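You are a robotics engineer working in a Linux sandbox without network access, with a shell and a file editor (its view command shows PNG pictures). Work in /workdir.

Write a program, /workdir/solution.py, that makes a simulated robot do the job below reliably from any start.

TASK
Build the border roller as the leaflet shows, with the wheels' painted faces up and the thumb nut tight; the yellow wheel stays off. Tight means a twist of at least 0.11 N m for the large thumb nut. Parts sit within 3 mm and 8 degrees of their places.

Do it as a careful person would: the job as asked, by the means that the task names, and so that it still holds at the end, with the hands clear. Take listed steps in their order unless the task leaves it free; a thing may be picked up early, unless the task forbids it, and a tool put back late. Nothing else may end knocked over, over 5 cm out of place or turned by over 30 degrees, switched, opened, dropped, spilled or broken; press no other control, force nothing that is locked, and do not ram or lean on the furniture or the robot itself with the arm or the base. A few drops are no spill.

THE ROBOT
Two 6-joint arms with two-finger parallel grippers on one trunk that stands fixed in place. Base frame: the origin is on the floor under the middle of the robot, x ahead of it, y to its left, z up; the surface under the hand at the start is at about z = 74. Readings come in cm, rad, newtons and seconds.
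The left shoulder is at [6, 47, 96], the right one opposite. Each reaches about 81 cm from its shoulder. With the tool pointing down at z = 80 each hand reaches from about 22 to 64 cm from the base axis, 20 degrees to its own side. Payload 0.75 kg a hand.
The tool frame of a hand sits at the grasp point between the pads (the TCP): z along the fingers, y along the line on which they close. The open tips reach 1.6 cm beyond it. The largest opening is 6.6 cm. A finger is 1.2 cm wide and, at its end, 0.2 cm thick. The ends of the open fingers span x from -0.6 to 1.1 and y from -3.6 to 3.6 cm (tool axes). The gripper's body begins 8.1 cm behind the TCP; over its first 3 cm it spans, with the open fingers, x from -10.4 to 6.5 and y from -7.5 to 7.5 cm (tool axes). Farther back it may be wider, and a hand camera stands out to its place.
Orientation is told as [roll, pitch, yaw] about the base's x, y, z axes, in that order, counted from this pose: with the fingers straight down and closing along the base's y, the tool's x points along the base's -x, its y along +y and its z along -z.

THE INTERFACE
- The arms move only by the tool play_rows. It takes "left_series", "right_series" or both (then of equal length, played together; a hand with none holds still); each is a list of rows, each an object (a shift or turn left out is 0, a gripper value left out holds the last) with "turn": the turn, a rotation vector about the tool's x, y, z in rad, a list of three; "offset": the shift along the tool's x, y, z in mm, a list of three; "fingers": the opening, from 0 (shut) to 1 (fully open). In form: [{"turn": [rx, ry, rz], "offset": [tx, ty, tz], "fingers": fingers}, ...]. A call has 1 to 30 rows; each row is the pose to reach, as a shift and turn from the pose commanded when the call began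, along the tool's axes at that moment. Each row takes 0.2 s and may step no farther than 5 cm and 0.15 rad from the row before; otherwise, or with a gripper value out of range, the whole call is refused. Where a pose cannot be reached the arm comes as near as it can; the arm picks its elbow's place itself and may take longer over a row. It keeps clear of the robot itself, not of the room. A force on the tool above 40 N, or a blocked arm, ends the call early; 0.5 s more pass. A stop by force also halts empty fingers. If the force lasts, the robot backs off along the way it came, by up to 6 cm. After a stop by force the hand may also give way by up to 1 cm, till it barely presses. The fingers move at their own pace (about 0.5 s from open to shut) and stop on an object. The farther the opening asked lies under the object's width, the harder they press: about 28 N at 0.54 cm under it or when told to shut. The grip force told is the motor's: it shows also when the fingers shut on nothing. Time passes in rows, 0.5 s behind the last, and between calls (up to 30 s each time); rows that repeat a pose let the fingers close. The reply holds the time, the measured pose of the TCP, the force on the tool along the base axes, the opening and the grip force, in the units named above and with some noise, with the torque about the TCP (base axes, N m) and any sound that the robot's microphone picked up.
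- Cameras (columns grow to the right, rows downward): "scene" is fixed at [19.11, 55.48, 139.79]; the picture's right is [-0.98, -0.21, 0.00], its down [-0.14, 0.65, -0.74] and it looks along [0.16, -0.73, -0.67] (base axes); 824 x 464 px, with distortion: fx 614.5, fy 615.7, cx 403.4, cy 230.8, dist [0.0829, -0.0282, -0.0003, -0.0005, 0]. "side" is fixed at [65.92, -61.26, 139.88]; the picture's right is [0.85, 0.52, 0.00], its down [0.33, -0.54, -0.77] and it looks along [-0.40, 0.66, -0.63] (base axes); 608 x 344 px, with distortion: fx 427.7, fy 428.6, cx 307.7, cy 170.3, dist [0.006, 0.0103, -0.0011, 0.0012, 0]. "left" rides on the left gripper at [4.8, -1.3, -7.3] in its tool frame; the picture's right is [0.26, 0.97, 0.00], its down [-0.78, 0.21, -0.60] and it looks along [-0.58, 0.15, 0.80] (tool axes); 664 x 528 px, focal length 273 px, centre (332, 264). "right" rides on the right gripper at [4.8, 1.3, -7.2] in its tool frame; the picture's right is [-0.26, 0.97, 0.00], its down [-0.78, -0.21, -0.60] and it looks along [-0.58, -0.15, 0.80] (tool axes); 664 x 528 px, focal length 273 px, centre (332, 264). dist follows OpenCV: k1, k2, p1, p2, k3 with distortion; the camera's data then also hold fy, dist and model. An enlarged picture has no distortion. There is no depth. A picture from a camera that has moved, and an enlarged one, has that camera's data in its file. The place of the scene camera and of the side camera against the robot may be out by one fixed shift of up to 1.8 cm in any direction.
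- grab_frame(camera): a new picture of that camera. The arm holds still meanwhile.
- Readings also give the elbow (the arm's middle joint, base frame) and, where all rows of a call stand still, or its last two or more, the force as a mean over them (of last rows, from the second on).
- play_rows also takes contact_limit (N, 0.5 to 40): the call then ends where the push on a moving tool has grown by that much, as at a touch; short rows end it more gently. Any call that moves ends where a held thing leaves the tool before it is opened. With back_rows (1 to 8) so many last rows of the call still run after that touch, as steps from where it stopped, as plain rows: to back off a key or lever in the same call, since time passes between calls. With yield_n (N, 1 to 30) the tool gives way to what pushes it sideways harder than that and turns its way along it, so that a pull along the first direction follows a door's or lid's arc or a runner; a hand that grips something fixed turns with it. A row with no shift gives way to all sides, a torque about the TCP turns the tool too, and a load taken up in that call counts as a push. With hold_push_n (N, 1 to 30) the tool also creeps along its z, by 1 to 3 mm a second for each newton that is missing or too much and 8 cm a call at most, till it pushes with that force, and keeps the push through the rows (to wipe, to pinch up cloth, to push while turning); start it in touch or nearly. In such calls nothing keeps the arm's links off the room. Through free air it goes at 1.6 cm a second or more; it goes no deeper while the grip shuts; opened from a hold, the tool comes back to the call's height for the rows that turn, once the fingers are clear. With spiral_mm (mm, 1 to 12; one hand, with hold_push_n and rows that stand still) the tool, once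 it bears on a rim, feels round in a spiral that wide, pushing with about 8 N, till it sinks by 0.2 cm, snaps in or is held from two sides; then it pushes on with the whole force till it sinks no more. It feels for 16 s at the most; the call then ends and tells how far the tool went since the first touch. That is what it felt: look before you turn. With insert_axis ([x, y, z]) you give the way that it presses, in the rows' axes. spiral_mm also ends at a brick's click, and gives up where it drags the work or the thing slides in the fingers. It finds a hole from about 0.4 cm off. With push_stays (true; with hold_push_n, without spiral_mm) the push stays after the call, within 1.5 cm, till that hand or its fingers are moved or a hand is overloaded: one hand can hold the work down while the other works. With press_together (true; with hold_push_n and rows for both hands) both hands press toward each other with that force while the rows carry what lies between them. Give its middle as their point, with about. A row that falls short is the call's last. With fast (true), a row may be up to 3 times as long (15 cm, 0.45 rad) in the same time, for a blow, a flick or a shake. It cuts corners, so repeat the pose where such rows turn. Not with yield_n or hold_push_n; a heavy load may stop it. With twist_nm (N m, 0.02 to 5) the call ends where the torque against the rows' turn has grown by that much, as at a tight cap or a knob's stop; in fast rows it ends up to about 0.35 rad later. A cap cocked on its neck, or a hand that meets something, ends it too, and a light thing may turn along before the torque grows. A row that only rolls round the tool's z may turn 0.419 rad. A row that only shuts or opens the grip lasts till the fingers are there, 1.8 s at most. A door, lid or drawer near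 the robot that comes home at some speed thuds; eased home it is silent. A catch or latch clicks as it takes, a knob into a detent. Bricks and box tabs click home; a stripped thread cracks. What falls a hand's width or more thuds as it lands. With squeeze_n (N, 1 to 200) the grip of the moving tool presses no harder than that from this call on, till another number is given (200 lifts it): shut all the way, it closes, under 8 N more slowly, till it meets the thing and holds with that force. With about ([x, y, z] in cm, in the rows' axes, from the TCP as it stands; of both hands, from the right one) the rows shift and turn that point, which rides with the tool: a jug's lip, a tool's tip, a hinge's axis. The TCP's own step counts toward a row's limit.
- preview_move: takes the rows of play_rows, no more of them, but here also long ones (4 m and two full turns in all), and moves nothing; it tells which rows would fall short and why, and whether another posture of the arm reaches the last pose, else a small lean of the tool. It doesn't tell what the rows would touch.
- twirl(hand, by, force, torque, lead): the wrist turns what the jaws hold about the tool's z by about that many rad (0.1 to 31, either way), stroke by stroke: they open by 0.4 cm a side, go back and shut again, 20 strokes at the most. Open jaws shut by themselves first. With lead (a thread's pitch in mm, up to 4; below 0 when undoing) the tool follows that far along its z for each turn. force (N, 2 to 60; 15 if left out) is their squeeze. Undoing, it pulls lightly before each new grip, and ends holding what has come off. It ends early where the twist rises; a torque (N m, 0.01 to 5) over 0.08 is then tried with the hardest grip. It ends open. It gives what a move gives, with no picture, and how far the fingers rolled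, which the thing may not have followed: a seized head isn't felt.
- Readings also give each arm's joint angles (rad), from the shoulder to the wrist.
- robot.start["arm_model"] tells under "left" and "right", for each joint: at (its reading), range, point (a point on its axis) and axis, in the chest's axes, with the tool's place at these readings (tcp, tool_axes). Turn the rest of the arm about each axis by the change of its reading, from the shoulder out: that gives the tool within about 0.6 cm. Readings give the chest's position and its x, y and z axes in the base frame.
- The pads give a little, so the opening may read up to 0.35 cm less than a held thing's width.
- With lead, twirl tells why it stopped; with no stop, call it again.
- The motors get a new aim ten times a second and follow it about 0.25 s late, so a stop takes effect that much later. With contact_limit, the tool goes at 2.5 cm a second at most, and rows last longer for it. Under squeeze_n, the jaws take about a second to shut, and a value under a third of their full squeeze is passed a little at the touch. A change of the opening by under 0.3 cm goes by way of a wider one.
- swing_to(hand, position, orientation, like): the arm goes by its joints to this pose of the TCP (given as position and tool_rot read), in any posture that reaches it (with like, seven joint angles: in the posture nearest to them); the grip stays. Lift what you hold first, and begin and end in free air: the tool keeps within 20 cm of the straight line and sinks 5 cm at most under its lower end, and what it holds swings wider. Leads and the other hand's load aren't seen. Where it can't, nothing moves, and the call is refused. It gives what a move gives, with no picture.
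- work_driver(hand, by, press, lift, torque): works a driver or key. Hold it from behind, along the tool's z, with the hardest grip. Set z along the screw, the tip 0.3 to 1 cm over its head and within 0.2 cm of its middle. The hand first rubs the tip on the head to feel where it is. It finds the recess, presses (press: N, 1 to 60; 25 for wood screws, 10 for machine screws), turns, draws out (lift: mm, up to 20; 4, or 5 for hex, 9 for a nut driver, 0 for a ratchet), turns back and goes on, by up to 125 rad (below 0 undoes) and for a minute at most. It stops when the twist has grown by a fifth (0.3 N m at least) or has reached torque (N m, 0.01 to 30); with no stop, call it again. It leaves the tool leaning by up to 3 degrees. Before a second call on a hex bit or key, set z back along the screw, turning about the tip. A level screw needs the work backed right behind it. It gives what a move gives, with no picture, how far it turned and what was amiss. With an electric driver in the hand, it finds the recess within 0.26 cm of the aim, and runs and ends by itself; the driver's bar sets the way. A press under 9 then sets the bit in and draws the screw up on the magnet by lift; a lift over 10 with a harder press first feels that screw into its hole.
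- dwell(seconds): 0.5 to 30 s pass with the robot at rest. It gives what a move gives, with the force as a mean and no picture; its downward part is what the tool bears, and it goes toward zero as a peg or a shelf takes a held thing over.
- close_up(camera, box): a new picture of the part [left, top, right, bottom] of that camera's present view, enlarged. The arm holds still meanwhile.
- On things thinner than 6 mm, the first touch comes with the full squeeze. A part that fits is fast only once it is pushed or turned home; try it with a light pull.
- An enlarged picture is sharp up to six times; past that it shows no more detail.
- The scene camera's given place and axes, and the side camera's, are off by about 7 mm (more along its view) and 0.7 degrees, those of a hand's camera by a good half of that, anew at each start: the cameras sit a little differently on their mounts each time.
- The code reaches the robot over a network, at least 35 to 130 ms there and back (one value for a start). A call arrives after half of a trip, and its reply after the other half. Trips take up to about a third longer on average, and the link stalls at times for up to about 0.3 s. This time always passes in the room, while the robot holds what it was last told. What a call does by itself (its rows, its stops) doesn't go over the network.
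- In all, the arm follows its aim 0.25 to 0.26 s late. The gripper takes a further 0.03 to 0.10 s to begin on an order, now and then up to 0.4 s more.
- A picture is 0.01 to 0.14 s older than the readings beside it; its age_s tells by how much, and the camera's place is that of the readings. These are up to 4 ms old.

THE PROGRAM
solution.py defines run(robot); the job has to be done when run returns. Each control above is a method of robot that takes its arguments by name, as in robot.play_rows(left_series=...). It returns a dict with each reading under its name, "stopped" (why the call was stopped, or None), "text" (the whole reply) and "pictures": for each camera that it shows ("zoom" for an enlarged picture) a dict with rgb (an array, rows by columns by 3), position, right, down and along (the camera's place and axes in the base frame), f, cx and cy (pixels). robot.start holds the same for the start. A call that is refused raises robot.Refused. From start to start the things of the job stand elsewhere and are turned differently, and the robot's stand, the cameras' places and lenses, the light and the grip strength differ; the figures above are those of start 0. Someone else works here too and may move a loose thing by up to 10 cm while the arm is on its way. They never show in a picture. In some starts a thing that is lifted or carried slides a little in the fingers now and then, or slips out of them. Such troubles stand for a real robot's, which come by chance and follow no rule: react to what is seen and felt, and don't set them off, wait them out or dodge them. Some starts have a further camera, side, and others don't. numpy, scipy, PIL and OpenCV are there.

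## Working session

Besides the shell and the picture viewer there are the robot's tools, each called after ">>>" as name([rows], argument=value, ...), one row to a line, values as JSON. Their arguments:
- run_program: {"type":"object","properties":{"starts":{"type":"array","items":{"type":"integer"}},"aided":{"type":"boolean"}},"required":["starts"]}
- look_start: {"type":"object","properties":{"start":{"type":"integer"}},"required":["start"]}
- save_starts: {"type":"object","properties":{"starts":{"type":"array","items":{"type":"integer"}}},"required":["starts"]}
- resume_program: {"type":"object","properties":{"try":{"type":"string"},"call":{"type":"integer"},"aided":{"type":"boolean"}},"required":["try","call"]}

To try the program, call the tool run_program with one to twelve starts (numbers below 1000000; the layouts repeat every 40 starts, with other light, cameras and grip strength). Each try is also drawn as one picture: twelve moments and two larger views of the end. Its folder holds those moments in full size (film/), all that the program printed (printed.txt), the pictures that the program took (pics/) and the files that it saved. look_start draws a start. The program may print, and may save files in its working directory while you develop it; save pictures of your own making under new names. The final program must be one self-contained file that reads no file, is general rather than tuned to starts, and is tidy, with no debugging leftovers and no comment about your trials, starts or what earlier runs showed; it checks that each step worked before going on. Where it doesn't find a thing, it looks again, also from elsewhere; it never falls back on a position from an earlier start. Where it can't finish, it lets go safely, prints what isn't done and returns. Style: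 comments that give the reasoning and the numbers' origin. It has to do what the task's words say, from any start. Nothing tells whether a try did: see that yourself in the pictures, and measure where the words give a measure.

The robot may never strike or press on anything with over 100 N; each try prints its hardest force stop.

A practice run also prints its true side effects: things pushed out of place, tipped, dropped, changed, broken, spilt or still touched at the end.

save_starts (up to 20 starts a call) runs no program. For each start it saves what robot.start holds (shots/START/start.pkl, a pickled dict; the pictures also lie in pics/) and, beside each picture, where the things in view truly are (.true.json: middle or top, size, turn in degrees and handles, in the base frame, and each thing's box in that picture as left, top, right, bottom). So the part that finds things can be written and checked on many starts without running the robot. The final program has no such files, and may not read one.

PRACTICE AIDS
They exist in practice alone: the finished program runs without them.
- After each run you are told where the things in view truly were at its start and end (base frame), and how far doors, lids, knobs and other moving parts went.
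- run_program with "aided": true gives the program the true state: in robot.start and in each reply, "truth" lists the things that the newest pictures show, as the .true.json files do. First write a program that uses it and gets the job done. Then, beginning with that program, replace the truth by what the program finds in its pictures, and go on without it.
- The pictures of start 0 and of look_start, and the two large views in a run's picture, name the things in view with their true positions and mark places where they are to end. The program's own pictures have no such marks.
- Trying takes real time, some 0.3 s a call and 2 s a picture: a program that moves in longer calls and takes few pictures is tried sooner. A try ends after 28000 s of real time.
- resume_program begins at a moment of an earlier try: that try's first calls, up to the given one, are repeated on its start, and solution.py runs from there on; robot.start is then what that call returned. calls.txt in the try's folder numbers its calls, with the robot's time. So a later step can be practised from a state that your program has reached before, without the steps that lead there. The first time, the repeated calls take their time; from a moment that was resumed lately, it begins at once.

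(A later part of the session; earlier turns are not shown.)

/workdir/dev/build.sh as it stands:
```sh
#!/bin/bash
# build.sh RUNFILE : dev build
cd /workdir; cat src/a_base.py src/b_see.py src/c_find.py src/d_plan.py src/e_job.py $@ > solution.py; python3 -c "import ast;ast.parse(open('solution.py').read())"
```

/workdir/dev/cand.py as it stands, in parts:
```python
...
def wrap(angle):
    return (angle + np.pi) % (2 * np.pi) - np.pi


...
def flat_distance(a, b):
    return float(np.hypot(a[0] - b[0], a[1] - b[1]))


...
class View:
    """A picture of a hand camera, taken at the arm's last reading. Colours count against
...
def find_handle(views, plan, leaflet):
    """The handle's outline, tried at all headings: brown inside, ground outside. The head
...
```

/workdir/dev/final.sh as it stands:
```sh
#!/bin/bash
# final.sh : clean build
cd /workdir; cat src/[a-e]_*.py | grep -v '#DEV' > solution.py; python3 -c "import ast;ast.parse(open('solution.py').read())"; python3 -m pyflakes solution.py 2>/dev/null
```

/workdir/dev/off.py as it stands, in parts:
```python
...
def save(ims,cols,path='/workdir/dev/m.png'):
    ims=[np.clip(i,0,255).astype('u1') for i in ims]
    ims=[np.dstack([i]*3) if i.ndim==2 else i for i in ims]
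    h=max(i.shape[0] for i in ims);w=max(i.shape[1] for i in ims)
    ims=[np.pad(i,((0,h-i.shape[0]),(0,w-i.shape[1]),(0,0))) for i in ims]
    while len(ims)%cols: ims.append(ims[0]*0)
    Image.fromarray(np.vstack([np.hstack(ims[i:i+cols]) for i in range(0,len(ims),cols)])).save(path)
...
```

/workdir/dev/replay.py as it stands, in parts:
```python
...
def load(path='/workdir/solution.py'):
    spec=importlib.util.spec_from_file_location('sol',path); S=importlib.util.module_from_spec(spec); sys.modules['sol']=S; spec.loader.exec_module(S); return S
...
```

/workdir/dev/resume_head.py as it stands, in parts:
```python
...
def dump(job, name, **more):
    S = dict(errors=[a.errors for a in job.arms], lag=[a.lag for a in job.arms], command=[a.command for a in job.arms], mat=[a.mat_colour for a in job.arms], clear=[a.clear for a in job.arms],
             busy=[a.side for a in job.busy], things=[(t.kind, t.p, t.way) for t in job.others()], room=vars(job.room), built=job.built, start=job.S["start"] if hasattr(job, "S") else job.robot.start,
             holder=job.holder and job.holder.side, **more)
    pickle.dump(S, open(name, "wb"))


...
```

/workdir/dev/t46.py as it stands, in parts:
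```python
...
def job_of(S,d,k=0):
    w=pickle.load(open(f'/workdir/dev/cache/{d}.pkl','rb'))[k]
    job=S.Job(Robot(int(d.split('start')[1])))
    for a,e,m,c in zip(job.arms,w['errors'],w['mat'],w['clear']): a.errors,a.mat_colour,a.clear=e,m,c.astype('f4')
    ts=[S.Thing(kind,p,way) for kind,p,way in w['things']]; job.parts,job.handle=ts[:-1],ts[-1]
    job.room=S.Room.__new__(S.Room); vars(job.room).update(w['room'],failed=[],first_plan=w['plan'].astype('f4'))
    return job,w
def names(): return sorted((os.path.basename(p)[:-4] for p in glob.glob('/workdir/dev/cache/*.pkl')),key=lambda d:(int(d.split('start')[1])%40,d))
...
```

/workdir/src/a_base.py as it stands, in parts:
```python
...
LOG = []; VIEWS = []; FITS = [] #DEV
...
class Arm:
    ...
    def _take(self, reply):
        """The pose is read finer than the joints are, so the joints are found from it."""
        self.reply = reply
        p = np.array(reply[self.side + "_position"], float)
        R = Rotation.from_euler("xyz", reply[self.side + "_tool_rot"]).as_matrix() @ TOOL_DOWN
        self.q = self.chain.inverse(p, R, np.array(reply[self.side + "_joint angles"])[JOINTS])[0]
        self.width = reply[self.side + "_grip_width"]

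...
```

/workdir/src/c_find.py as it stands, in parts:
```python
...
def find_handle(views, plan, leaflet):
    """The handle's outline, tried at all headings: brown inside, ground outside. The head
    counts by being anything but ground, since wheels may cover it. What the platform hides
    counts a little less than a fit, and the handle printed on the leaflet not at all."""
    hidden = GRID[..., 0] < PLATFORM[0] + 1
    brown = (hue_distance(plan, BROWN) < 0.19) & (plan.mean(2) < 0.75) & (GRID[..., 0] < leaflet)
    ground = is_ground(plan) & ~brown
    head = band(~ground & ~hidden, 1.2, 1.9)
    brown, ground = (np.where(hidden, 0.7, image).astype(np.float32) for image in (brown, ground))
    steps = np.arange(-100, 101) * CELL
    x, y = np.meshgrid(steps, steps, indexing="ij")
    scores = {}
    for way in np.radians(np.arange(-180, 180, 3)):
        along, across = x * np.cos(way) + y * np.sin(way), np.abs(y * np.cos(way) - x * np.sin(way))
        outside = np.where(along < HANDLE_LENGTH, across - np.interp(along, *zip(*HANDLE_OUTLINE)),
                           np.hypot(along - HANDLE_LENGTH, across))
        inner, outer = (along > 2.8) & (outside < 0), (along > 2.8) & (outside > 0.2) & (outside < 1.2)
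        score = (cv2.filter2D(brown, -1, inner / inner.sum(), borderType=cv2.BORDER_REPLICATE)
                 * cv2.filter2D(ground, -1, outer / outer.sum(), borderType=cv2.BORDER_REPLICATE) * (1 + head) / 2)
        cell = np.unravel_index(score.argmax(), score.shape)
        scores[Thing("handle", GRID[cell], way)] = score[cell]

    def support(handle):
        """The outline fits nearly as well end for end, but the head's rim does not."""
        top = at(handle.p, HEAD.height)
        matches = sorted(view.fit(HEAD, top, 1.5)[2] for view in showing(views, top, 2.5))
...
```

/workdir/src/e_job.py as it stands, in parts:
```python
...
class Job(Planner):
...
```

```bash
cd /workdir; cat > dev/t47.py <<'EOF'
from t46 import *
import time
S=load('/workdir/dev/cand.py')
def views_of(job,w):
    vs=[]
    for p,q in zip(w['names'],w['q']):
        arm=job.arms['_right' in p]; arm.q=q
        j=json.load(open(p[:-4]+'.json')); j['rgb']=np.array(Image.open(p).convert('RGB')); vs.append(S.View(j,arm))
    return vs
if __name__=='__main__':
  for d in names()[int(sys.argv[1])::2]:
    for k in range(len(pickle.load(open(f'/workdir/dev/cache/{d}.pkl','rb')))):
        job,w=job_of(S,d,k); vs=views_of(job,w)
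        h=S.find_handle(vs,w['plan'].astype('f4'),job.room.leaflet+3 if k else np.inf)
        dd=(S.flat_distance(h.p,job.handle.p),np.degrees(abs(S.wrap(h.way-job.handle.way)))) if h else (99,99)
        print(d,k,'SAME' if dd[0]<.25 and dd[1]<1 else f'DIFF {h and h.p[:2]} {h and np.degrees(h.way):.0f} was {job.handle.p[:2]} {np.degrees(job.handle.way):.0f}',flush=True)
EOF
export OMP_NUM_THREADS=1 OPENBLAS_NUM_THREADS=1; cd dev; (python3 t47.py 0 > a.txt 2>&1 &) ; timeout 570 python3 t47.py 1 > b.txt 2>&1; sleep 10; cat a.txt b.txt | grep -c SAME; cat a.txt b.txt | grep -v SAME
```

```text
117
044_start320 1 DIFF [27.8 -3. ] 150 was [15.  5.] -33
044_start321 1 DIFF [ 38.6 -40.4] -90 was [32.   0.8] -138
```

```bash
cd /workdir; sed -i 's/BORDER_REPLICATE/BORDER_CONSTANT/' src/c_find.py; cat src/[a-e]_*.py > dev/cand_dev.py; cat src/[a-e]_*.py | grep -v '#DEV' > dev/cand.py; cd dev; cat > t48.py <<'EOF'
from t47 import *
D=load('/workdir/dev/cand_dev.py'); D.say=lambda *a:None
ims=[]
for d,k in (('044_start321',0),('044_start321',1),('044_start320',1)):
    job,w=job_of(D,d,k); 
    vs=[]
    for p,q in zip(w['names'],w['q']):
        arm=job.arms['_right' in p]; arm.q=q
        j=json.load(open(p[:-4]+'.json')); j['rgb']=np.array(Image.open(p).convert('RGB')); vs.append(D.View(j,arm))
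    h=D.find_handle(vs,w['plan'].astype('f4'),job.room.leaflet+3 if k else np.inf)
    print(d,k,h.p,np.degrees(h.way),D.find_handle.score,D.find_handle.all)
    ims.append(np.clip(w['plan'].astype('f4')*150,0,255).astype(np.uint8)[::-1,::-1])
Image.fromarray(np.hstack(ims)).resize((1680,400)).save('two.png')
EOF
python3 t48.py; cat ../runs/044_start321/printed.txt
```

```text
044_start321 0 [36.8 -1.  84.3] -168.0 0.8438977 [(0.84, array([0.51, 0.53, 0.54, 0.54, 0.55, 0.56, 0.56, 0.6 , 0.61, 0.64, 0.65])), (0.73, array([0.24, 0.27, 0.28, 0.32, 0.4 , 0.43]))]
044_start321 1 [32.   0.8 84.3] -138.0 0.7383835 [(0.74, array([0.11, 0.24, 0.25, 0.28, 0.33, 0.42])), (0.72, array([0.48, 0.53, 0.56, 0.56, 0.57, 0.58, 0.59]))]
044_start320 1 [28.  -3.2 84.3] 150.0 0.5523262 [(0.55, array([0.51, 0.57, 0.58, 0.59, 0.61])), (0.46, array([0.19, 0.25, 0.26, 0.27, 0.33, 0.36, 0.36]))]
Looking again: the left arm did not arrive (stopped in row 11 (left hand): the held thing left the tool; the commanded pose is now the measured one).
The roller is built and its nut is tight.
```

View /workdir/dev/two.png

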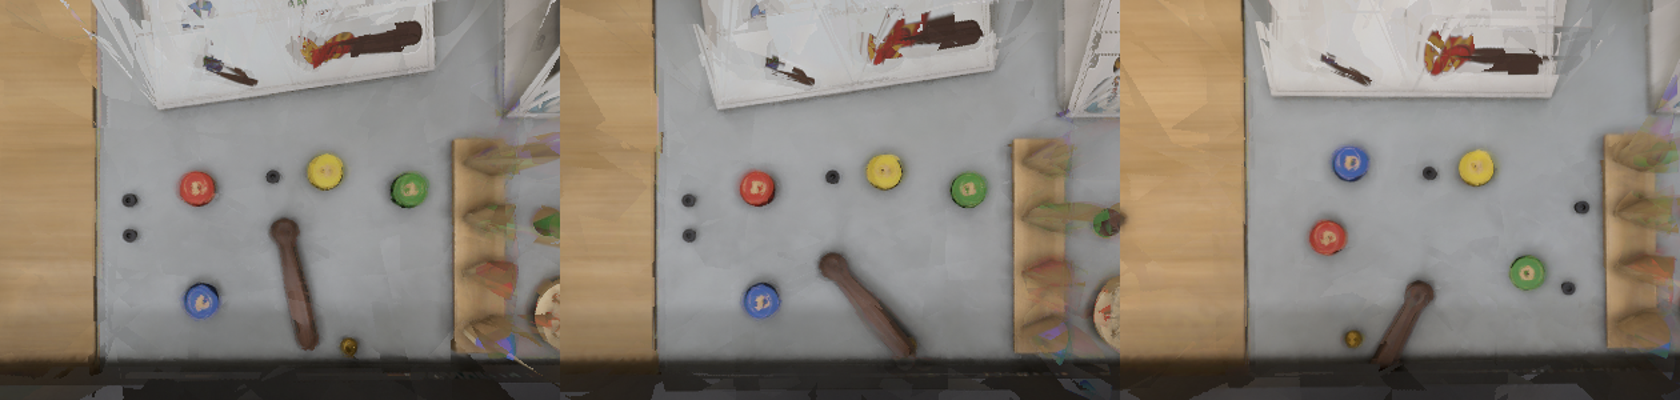

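```bash
cd /workdir; sed -i 's/hidden = GRID\[..., 0\] < PLATFORM\[0\] + 1/hidden = GRID[..., 0] < PLATFORM[0] + 2    # with its shadow/' src/c_find.py; cat src/[a-e]_*.py > dev/cand_dev.py; (cd dev; python3 t48.py); cat dev/resume_head.py; echo ----; cat dev/run1.py; echo ----; cat dev/run4.py; cat dev/sum.sh
```

```text
044_start321 0 [36.8 -1.  84.3] -168.0 0.825778 [(0.83, array([0.51, 0.53, 0.54, 0.54, 0.55, 0.56, 0.56, 0.6 , 0.61, 0.64, 0.65])), (0.73, array([0.24, 0.27, 0.28, 0.32, 0.4 , 0.43]))]
044_start321 1 [32.   0.8 84.3] -138.0 0.7157913 [(0.72, array([0.48, 0.53, 0.56, 0.56, 0.57, 0.58, 0.59])), (0.7, array([0.11, 0.22, 0.24, 0.27, 0.34, 0.44]))]
044_start320 1 [28.  -3.2 84.3] 150.0 0.55249506 [(0.55, array([0.51, 0.57, 0.58, 0.59, 0.61])), (0.45, array([0.19, 0.19, 0.25, 0.27, 0.3 , 0.33, 0.37]))]


def load(robot, name):
    S = pickle.load(open(name, "rb"))
    class F: start = S["start"]
    job = Job(F); job.robot = robot
    for k, a in enumerate(job.arms):
        a.robot = robot; a.errors, a.lag, a.command, a.mat_colour, a.clear = (S[n][k] for n in ("errors", "lag", "command", "mat", "clear")); a._take(robot.start)
    job.busy = [a for a in job.arms if a.side in S["busy"]]
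    job.holder = ([a for a in job.arms if a.side == S.get("holder")] + [None])[0]
    T = [Thing(*t) for t in S["things"]]; job.parts, job.handle = T[:-1], T[-1]
    job.room = Room.__new__(Room); vars(job.room).update(S["room"]); job.built = S["built"]; job.S = S
    return job


def dump(job, name, **more):
    S = dict(errors=[a.errors for a in job.arms], lag=[a.lag for a in job.arms], command=[a.command for a in job.arms], mat=[a.mat_colour for a in job.arms], clear=[a.clear for a in job.arms],
             busy=[a.side for a in job.busy], things=[(t.kind, t.p, t.way) for t in job.others()], room=vars(job.room), built=job.built, start=job.S["start"] if hasattr(job, "S") else job.robot.start,
             holder=job.holder and job.holder.side, **more)
    pickle.dump(S, open(name, "wb"))


def brief(reply, side):
    return " | ".join(l for l in reply["text"].split("\n") if not l.startswith(("chest", "left" if side == "right" else "right")) and "elbow" not in l)
----


_run = run
def run(robot):
    try:
        _run(robot)
    finally:
        pickle.dump((LOG, VIEWS, FITS), open("log.pkl", "wb"))
----


def run(robot):
    job = Job(robot)
    job.free_hands()
    job.take_stock()
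    for part in sorted(job.parts, key=lambda part: -part.p[0])[:5]:
        if part.kind == "yellow": continue
        cost, arm, p, R = job.overhead(part.p)
        job.parts.remove(part)
        found = job.examine(part.kind, part.p)
        print(part.kind, part.p[:2].round(1), "cost", round(cost), arm.side, "lean", np.degrees(np.arcsin(-R[2, 0])).round(),
              "->", found and (found.lie, (10 * (found.p - part.p)[:2]).round(1)))
    for arm in list(job.busy): job.park(arm)
#!/bin/bash
# sum.sh RUN : notable events of each try
for d in /workdir/runs/$1_start*; do echo "== $(basename $d) $(grep -c survey $d/dev.txt) surveys; way $(grep '  way' $d/dev.txt | awk '{printf "%.1f ", $4}'); twist $(grep TWIST $d/dev.txt | awk '{printf "%s ", $3}')"; grep "SHIFT\|SETBACK\|TROUBLE\|STOPPED\|FAR OFF\|shy" $d/dev.txt | cut -c1-${2:-170} | head -${3:-12}; done
```

```bash
cd /workdir; cat > dev/run5.py <<'EOF'


_run = run
def run(robot):
    now = robot.start
    first = pickle.load(open("/workdir/shots/320/start.pkl", "rb"))
    class R:
        start = first
        Refused = robot.Refused
        def __getattr__(self, name): return getattr(robot, name)
    init = Job.__init__
    def patched(self, r):
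        init(self, r)
        for a in self.arms: a._take(now)
    Job.__init__ = patched
    try:
        _run(R())
    finally:
        pickle.dump((LOG, VIEWS, FITS), open("log.pkl", "wb"))
EOF
dev/build.sh dev/run5.py
```

```text
(no output)
```

>>> resume_program(try="044_start320", call=57)

```text
start 320: the program ran to its end; ended at 1026 s after 573 calls; force stops 0; side effects: none; picture: runs/051_start320/film.png
truly, at the start (base frame, cm): roller handle middle [30.0, -5.8, 79.1], turned -156.0 degrees; black spacer middle [45.2, -4.9, 74.4], turned -81.0 degrees; blue wave wheel middle [46.7, 6.9, 74.8], turned -94.0 degrees; black spacer middle [39.8, -27.9, 74.4], turned 20.0 degrees; green tree wheel middle [30.0, -19.4, 74.8], turned 174.0 degrees; black spacer middle [27.6, -25.6, 74.4], turned 26.0 degrees; red hill wheel middle [35.7, 10.4, 74.8], turned -150.0 degrees; large thumb nut middle [20.5, 6.7, 74.7], turned 47.0 degrees; model hut middle [38.8, 42.8, 75.3], turned 180.0 degrees; blue globe segment middle [22.4, -35.3, 79.9], turned -90.0 degrees; leaflet middle [66.4, -2.6, 87.3], turned -91.0 degrees; yellow road wheel middle [45.7, -12.0, 74.8], turned -129.0 degrees; red globe segment middle [30.6, -35.3, 79.9], turned -90.0 degrees; lighthouse tower middle [40.8, 48.4, 76.2], turned -175.0 degrees; green globe segment middle [38.8, -35.3, 79.9], turned -90.0 degrees; drying board middle [34.7, -35.0, 74.9], turned -90.0 degrees
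truly, at the end (base frame, cm): roller handle middle [26.1, 3.6, 79.1], turned 86.0 degrees; black spacer middle [25.6, -4.4, 78.6], turned -56.0 degrees; blue wave wheel middle [25.6, -4.4, 77.4], turned 115.0 degrees; black spacer middle [25.6, -4.4, 81.0], turned -41.0 degrees; green tree wheel middle [25.6, -4.4, 79.8], turned -172.0 degrees; black spacer middle [25.6, -4.4, 76.2], turned -36.0 degrees; red hill wheel middle [25.6, -4.4, 82.2], turned -93.0 degrees; large thumb nut middle [25.6, -4.4, 83.8], turned -142.0 degrees; blue globe segment middle [22.4, -35.3, 79.9], turned -90.0 degrees; red globe segment middle [30.6, -35.3, 79.9], turned -90.0 degrees; green globe segment middle [38.8, -35.3, 79.9], turned -90.0 degrees; drying board middle [34.7, -35.0, 74.9], turned -90.0 degrees; globe pillar middle [38.2, -45.5, 84.0], turned 180.0 degrees; purple globe segment middle [47.0, -35.3, 79.9], turned -90.0 degrees; south cap middle [24.7, -48.0, 79.3], turned -90.0 degrees; model hut middle [38.8, 42.8, 75.3], turned 180.0 degrees
Looking again: the spacer part is not where or as it was.
The roller is built and its nut is tight.
```

```bash
cd /workdir; grep "SHIFT\|SETBACK\|set down\|lower" runs/051_start320/dev.txt | head -20 | cut -c1-120; grep -l "slipped off" runs/0*/printed.txt; for d in 044_start337 041_start281; do echo == $d; cat runs/$d/printed.txt; tail -230 runs/$d/calls.txt | awk '{printf "%s:%s:%s ", $1,$2,substr($4,1,2)}' | cut -c1-2600; echo; ls runs/$d/pics | grep png | sort -n | tail -62 | tr '\n' ' '; done
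```

```text
[155] SHIFT to [26. -4.] -75.0 cost 44
[183]     lower 3.5 [-0.25  0.13  1.25]
[184]     lower 2.6 [ 1.59 -1.04  0.3 ]
[185]     lower 1.7 [ 1.66 -0.5  -0.19]
[186]     lower 0.8 [ 1.79 -0.17  5.17]
[187]     lower -0.1 [1.43 0.16 3.38]
[187]   set down [1.43 0.16 3.38]
[246] SHIFT to [26. -4.] -30.0 cost 43
[278]     lower 3.5 [-0.76  0.4  -0.33]
[279]     lower 2.6 [ 1.4  -0.02  1.93]
[280]     lower 1.7 [ 0.13 -0.05  0.07]
[281]     lower 0.8 [-0.62  0.24  0.9 ]
[282]     lower -0.1 [0.64 0.12 3.81]
[282]   set down [0.64 0.12 3.81]
[348] SHIFT to [26. -4.] -15.0 cost 44
[385]     lower 3.5 [-0.2  -0.93 -0.72]
[386]     lower 2.6 [ 0.16 -0.47  0.05]
[387]     lower 1.7 [-0.47  0.09 -0.86]
[388]     lower 0.8 [0.46 0.01 0.21]
[389]     lower -0.1 [0.25 0.85 1.21]
runs/027_start89/printed.txt
runs/041_start281/printed.txt
runs/044_start337/printed.txt
== 044_start337
Looking again: the fingers slipped off the nut.
The roller is built and its nut is tight.
248:377.2:pl 249:378.2:pl 250:378.3:cl 251:380.3:pl 252:380.4:cl 253:380.6:pr 254:381.6:pl 255:382.6:pl 256:383.6:pl 257:384.6:pl 258:386.0:pl 259:388.2:pl 260:388.3:cl 261:394.5:pl 262:396.1:pl 263:397.1:pl 264:397.2:cl 265:398.6:pl 266:398.7:cl 267:400.3:pl 268:401.3:pl 269:402.3:pl 270:403.5:pl 271:404.7:pl 272:404.8:cl 273:406.7:pl 274:407.9:pl 275:408.9:pl 276:411.2:pl 277:412.6:pl 278:413.8:pl 279:414.8:pl 280:414.9:cl 281:418.6:pl 282:421.2:pl 283:421.3:cl 284:423.2:pl 285:423.3:cl 286:423.5:pr 287:424.5:pl 288:425.5:pl 289:426.5:pl 290:427.9:pl 291:429.9:pl 292:430.0:cl 293:434.6:pl 294:435.6:pl 295:435.6:cl 296:437.1:pl 297:437.2:cl 298:438.7:pl 299:439.7:pl 300:440.7:pl 301:441.7:pl 302:442.7:pl 303:443.7:pl 304:443.8:cl 305:445.9:pl 306:447.1:pl 307:448.3:pl 308:449.3:pl 309:449.4:cl 310:452.4:pl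 311:452.6:gr 312:453.6:pl 313:455.5:pl 314:456.5:pl 315:457.5:pl 316:458.5:pl 317:459.9:pl 318:460.9:pl 319:466.5:pl 320:466.6:cl 321:468.6:pl 322:469.6:pl 323:470.6:pl 324:471.6:pl 325:472.6:pl 326:472.7:cl 327:474.4:pl 328:475.4:pl 329:477.2:pl 330:478.4:pl 331:483.6:pl 332:485.8:pl 333:486.8:pl 334:490.2:pl 335:490.3:cl 336:492.1:pl 337:494.1:pl 338:500.9:pl 339:503.6:pl 340:504.6:pl 341:507.9:pl 342:508.1:cl 343:509.7:pl 344:511.7:pl 345:518.9:pl 346:521.2:pl 347:522.2:pl 348:525.6:pl 349:525.7:cl 350:527.0:pl 351:528.0:pl 352:529.0:pl 353:530.0:pl 354:532.0:pl 355:536.4:pl 356:538.3:pl 357:539.3:pl 358:542.7:pl 359:542.8:cl 360:544.4:pl 361:546.2:pl 362:551.0:pl 363:552.9:pl 364:553.9:pl 365:557.3:pl 366:557.4:cl 367:558.8:pl 368:560.6:pl 369:565.4:pl 370:566.8:pl 371:567.8:pl 372:571.2:pl 373:571.3:cl 374:572.7:pl 375:573.9:pl 376:575.7:pl 377:580.9:pl 378:583.1:pl 379:584.1:pl 380:587.6:pl 381:587.6:cl 382:589.2:pl 383:591.0:pl 384:595.3:pl 385:596.7:pl 386:598.1:pl 387:599.0:sw 388:602.0:pl 389:603.4:pl 390:605.4:pl 391:606.2:sw 392:609.6:pl 393:612.4:pl 394:612.5:gr 395:614.4:pl 396:614.5:gr 397:618.7:pl 398:618.8:gr 399:624.4:pl 400:625.8:pl 401:625.9:gr 402:628.6:pl 403:628.7:gr 404:631.7:pl 405:631.8:gr 406:635.5:pl 407:635.6:gr 408:637.9:pl 409:638.0:gr 410:641.6:pl 411:644.6:pl 412:644.8:gr 413:646.6:pl 414:646.7:gr 415:650.9:pl 416:651.0:gr 417:655.1:pl 418:655.2:gr 419:657.8:pl 420:657.9:gr 421:660.9:pl 422:661.0:gr 423:664.7:pl 424:664.8:gr 425:667.1:pl 426:667.2:gr 427:682.7:pl 428:683.7:pl 429:683.8:gr 430:684.8:pl 431:686.5:pl 432:687.4:pl 433:688.5:pl 434:689.5:pl 435:691.1:pl 436:692.1:pl 437:697.7:pl 438:697.8:cl 439:699.2:pl 440:700.3:pl 441:701.3:pl 442:702.3:pl 443:703.3:pl 444:703.4:cl 445:704.8:pl 446:705.8:pl 447:707.6:pl 

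196_zoom.png 203_zoom.png 211_zoom.png 215_zoom.png 217_zoom.png 224_zoom.png 229_zoom.png 231_zoom.png 237_zoom.png 246_zoom.png 249_zoom.png 251_zoom.png 261_zoom.png 264_zoom.png 266_zoom.png 272_zoom.png 281_zoom.png 284_zoom.png 286_zoom.png 294_zoom.png 299_zoom.png 301_zoom.png 307_zoom.png 316_zoom.png 319_zoom.png 321_zoom.png 328_zoom.png 332_zoom.png 334_zoom.png 341_zoom.png 346_zoom.png 348_right.png 358_zoom.png 364_zoom.png 374_zoom.png 381_zoom.png 389_zoom.png 400_zoom.png 407_zoom.png 415_zoom.png 423_zoom.png 437_left.png 439_left.png 441_left.png 444_left.png 447_left.png 449_left.png 451_left.png 453_left.png 456_right.png 458_right.png 460_right.png 462_right.png 464_right.png 466_right.png 469_right.png 471_right.png 474_right.png 483_zoom.png 490_zoom.png 499_zoom.png 505_zoom.png == 041_start281
Looking again: the fingers slipped off the nut.
The roller is built and its nut is tight.
272:371.5:pl 273:372.6:pl 274:372.7:cl 275:374.6:pl 276:376.0:pl 277:377.0:pl 278:378.3:pl 279:379.7:pl 280:381.1:pl 281:382.0:pl 282:382.1:cl 283:388.9:pl 284:393.9:pl 285:393.9:cl 286:395.0:pl 287:396.6:pl 288:396.6:cl 289:396.9:pr 290:397.8:pl 291:398.8:pl 292:399.7:pl 293:401.1:pl 294:402.2:pl 295:403.8:pl 296:403.8:cl 297:409.9:pl 298:411.9:pl 299:412.8:pl 300:412.9:cl 301:414.6:pl 302:414.7:cl 303:416.1:pl 304:417.1:pl 305:418.0:pl 306:419.0:pl 307:420.1:pl 308:421.3:pl 309:421.4:cl 310:423.2:pl 311:424.6:pl 312:426.1:pl 313:427.1:pl 314:427.1:cl 315:433.1:pl 316:433.2:gr 317:434.4:pl 318:435.9:pl 319:436.9:pl 320:437.9:pl 321:438.8:pl 322:440.4:pl 323:441.4:pl 324:446.9:pl 325:447.0:cl 326:448.6:pl 327:449.5:pl 328:450.5:pl 329:451.4:pl 330:452.4:pl 331:452.4:cl 332:453.9:pl 333:454.9:pl 334:456.8:pl 335:457.8:pl 336:462.5:pl 337:463.9:pl 338:464.8:pl 339:468.2:pl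 340:468.2:cl 341:469.6:pl 342:471.7:pl 343:478.4:pl 344:479.8:pl 345:480.8:pl 346:484.1:pl 347:484.2:cl 348:485.6:pl 349:486.5:pl 350:487.5:pl 351:488.4:pl 352:489.4:pl 353:491.2:pl 354:496.3:pl 355:497.7:pl 356:498.6:pl 357:502.0:pl 358:502.1:cl 359:503.5:pl 360:504.4:pl 361:506.2:pl 362:510.6:pl 363:511.9:pl 364:512.9:pl 365:516.3:pl 366:516.3:cl 367:517.8:pl 368:518.7:pl 369:520.5:pl 370:526.9:pl 371:528.2:pl 372:529.2:pl 373:532.5:pl 374:532.6:cl 375:534.1:pl 376:535.0:pl 377:536.0:pl 378:537.8:pl 379:542.1:pl 380:543.5:pl 381:544.4:pl 382:547.8:pl 383:547.8:cl 384:549.4:pl 385:550.3:pl 386:551.3:pl 387:552.3:pl 388:554.2:pl 389:559.4:pl 390:560.7:pl 391:561.7:pl 392:565.2:pl 393:565.3:cl 394:566.8:pl 395:567.8:pl 396:568.8:pl 397:569.7:pl 398:571.5:pl 399:575.4:pl 400:576.5:pl 401:577.9:pl 402:578.6:sw 403:581.8:pl 404:583.2:pl 405:585.1:pl 406:585.9:sw 407:589.6:pl 408:592.4:pl 409:592.4:gr 410:594.2:pl 411:594.2:gr 412:598.5:pl 413:598.5:gr 414:602.3:pl 415:602.4:gr 416:605.0:pl 417:605.0:gr 418:608.0:pl 419:608.1:gr 420:611.7:pl 421:611.8:gr 422:614.0:pl 423:614.0:gr 424:617.6:pl 425:620.4:pl 426:620.5:gr 427:622.3:pl 428:622.3:gr 429:626.5:pl 430:626.6:gr 431:632.2:pl 432:633.6:pl 433:633.6:gr 434:636.2:pl 435:636.3:gr 436:639.3:pl 437:639.3:gr 438:642.9:pl 439:643.0:gr 440:645.3:pl 441:645.4:gr 442:663.5:pl 443:663.5:gr 444:664.7:pl 445:666.3:pl 446:667.3:pl 447:668.2:pl 448:669.2:pl 449:670.7:pl 450:671.7:pl 451:677.3:pl 452:677.3:cl 453:679.1:pl 454:680.1:pl 455:681.0:pl 456:682.0:pl 457:683.0:pl 458:683.0:cl 459:684.5:pl 460:685.4:pl 461:686.4:pl 462:688.1:pl 463:689.1:pl 464:690.5:pl 465:691.6:pl 466:692.4:sw 467:693.4:pl 468:693.4:cl 469:695.3:pl 470:696.2:pl 471:697.2:pl 

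198_zoom.png 204_zoom.png 213_zoom.png 216_zoom.png 218_zoom.png 227_zoom.png 230_zoom.png 232_zoom.png 239_zoom.png 247_zoom.png 252_zoom.png 255_zoom.png 262_zoom.png 267_zoom.png 269_zoom.png 275_zoom.png 283_zoom.png 287_zoom.png 289_zoom.png 296_zoom.png 299_zoom.png 301_zoom.png 308_zoom.png 316_zoom.png 320_zoom.png 323_zoom.png 331_zoom.png 335_zoom.png 338_zoom.png 345_zoom.png 350_zoom.png 352_right.png 362_zoom.png 368_zoom.png 378_zoom.png 385_zoom.png 397_zoom.png 406_zoom.png 414_zoom.png 424_zoom.png 434_zoom.png 451_left.png 453_left.png 455_left.png 457_left.png 459_left.png 462_left.png 464_left.png 466_left.png 469_right.png 471_right.png 473_right.png 476_right.png 478_right.png 480_right.png 483_right.png 485_right.png 487_right.png 497_zoom.png 503_zoom.png 513_zoom.png 519_zoom.png 
```

```bash
cd /workdir; dev/final.sh; cp solution.py dev/sol_052_clean.py; rm -rf dev/src_052; cp -r src dev/src_052; diff dev/sol_044_clean.py solution.py; md5sum solution.py
```

```text
19a20
> PLATFORM = 17.5, 10.5                    # the front and the height of the robot's own, as preview_move keeps them
684c685
< def find_handle(views, plan):
---
> def find_handle(views, plan, leaflet):
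686,689c687,693
<     counts by being anything but ground, since wheels may cover it."""
<     brown = ((hue_distance(plan, BROWN) < 0.19) & (plan.mean(2) < 0.75)).astype(np.float32)
<     ground = is_ground(plan) * (1 - brown)
<     head = band(1 - ground, 1.2, 1.9)
---
>     counts by being anything but ground, since wheels may cover it. What the platform hides
>     counts a little less than a fit, and the handle printed on the leaflet not at all."""
>     hidden = GRID[..., 0] < PLATFORM[0] + 2    # with its shadow
>     brown = (hue_distance(plan, BROWN) < 0.19) & (plan.mean(2) < 0.75) & (GRID[..., 0] < leaflet)
>     ground = is_ground(plan) & ~brown
>     head = band(~ground & ~hidden, 1.2, 1.9)
>     brown, ground = (np.where(hidden, 0.7, image).astype(np.float32) for image in (brown, ground))
720c724
< PLATFORM = 17.5, 10.5   # the front edge and the height of the robot's platform, as preview_move keeps them
---
> HANDLE_LIFT = 4.5       # the handle travels low, but over the parts even when the arm sags
1104,1105c1108,1112
<         for share in (0.25, 0.5, 0.75):
<             costs += IMPOSSIBLE * (room.clearance(outlines(share), []).min(-1) < HEAD.radius)
---
>         # As it turns, its far end swings out. It should keep 3 cm off the surroundings, or what it has now.
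>         gaps = [room.clearance(outlines(share) + HANDLE_LIFT * UP, []).min(-1) - GRIP.radius
>                 for share in np.linspace(0, 1, 9)]
>         wanted = min(3, gaps[0].min())
>         costs += shortfall(np.min(gaps, axis=0), wanted - 1, wanted, 10)
1120c1127
<         return best if best.cost < stay else None
---
>         return best if best.cost < min(stay, IMPOSSIBLE) else None
1236c1243
<         handle = find_handle(views, plan)
---
>         handle = find_handle(views, plan, self.room.leaflet + 3 if self.room else np.inf)
1445d1451
<         """Sets the load down. The handle travels low, but over the parts even when the arm sags."""
1449,1450c1455,1456
<             self.bring(arm, hold, at(arm.p + arm.R @ hold[0], AXLE.height + 4.5), arm.R, pace=1.0)
<             self.bring(arm, hold, top + 4.5 * UP, R, pace=1.5)
---
>             self.bring(arm, hold, at(arm.p + arm.R @ hold[0], AXLE.height + HANDLE_LIFT), arm.R, pace=1.0)
>             self.bring(arm, hold, top + HANDLE_LIFT * UP, R, pace=1.5)
ba0bffbf61063a29c99e6d5b65fc2d81  solution.py
```

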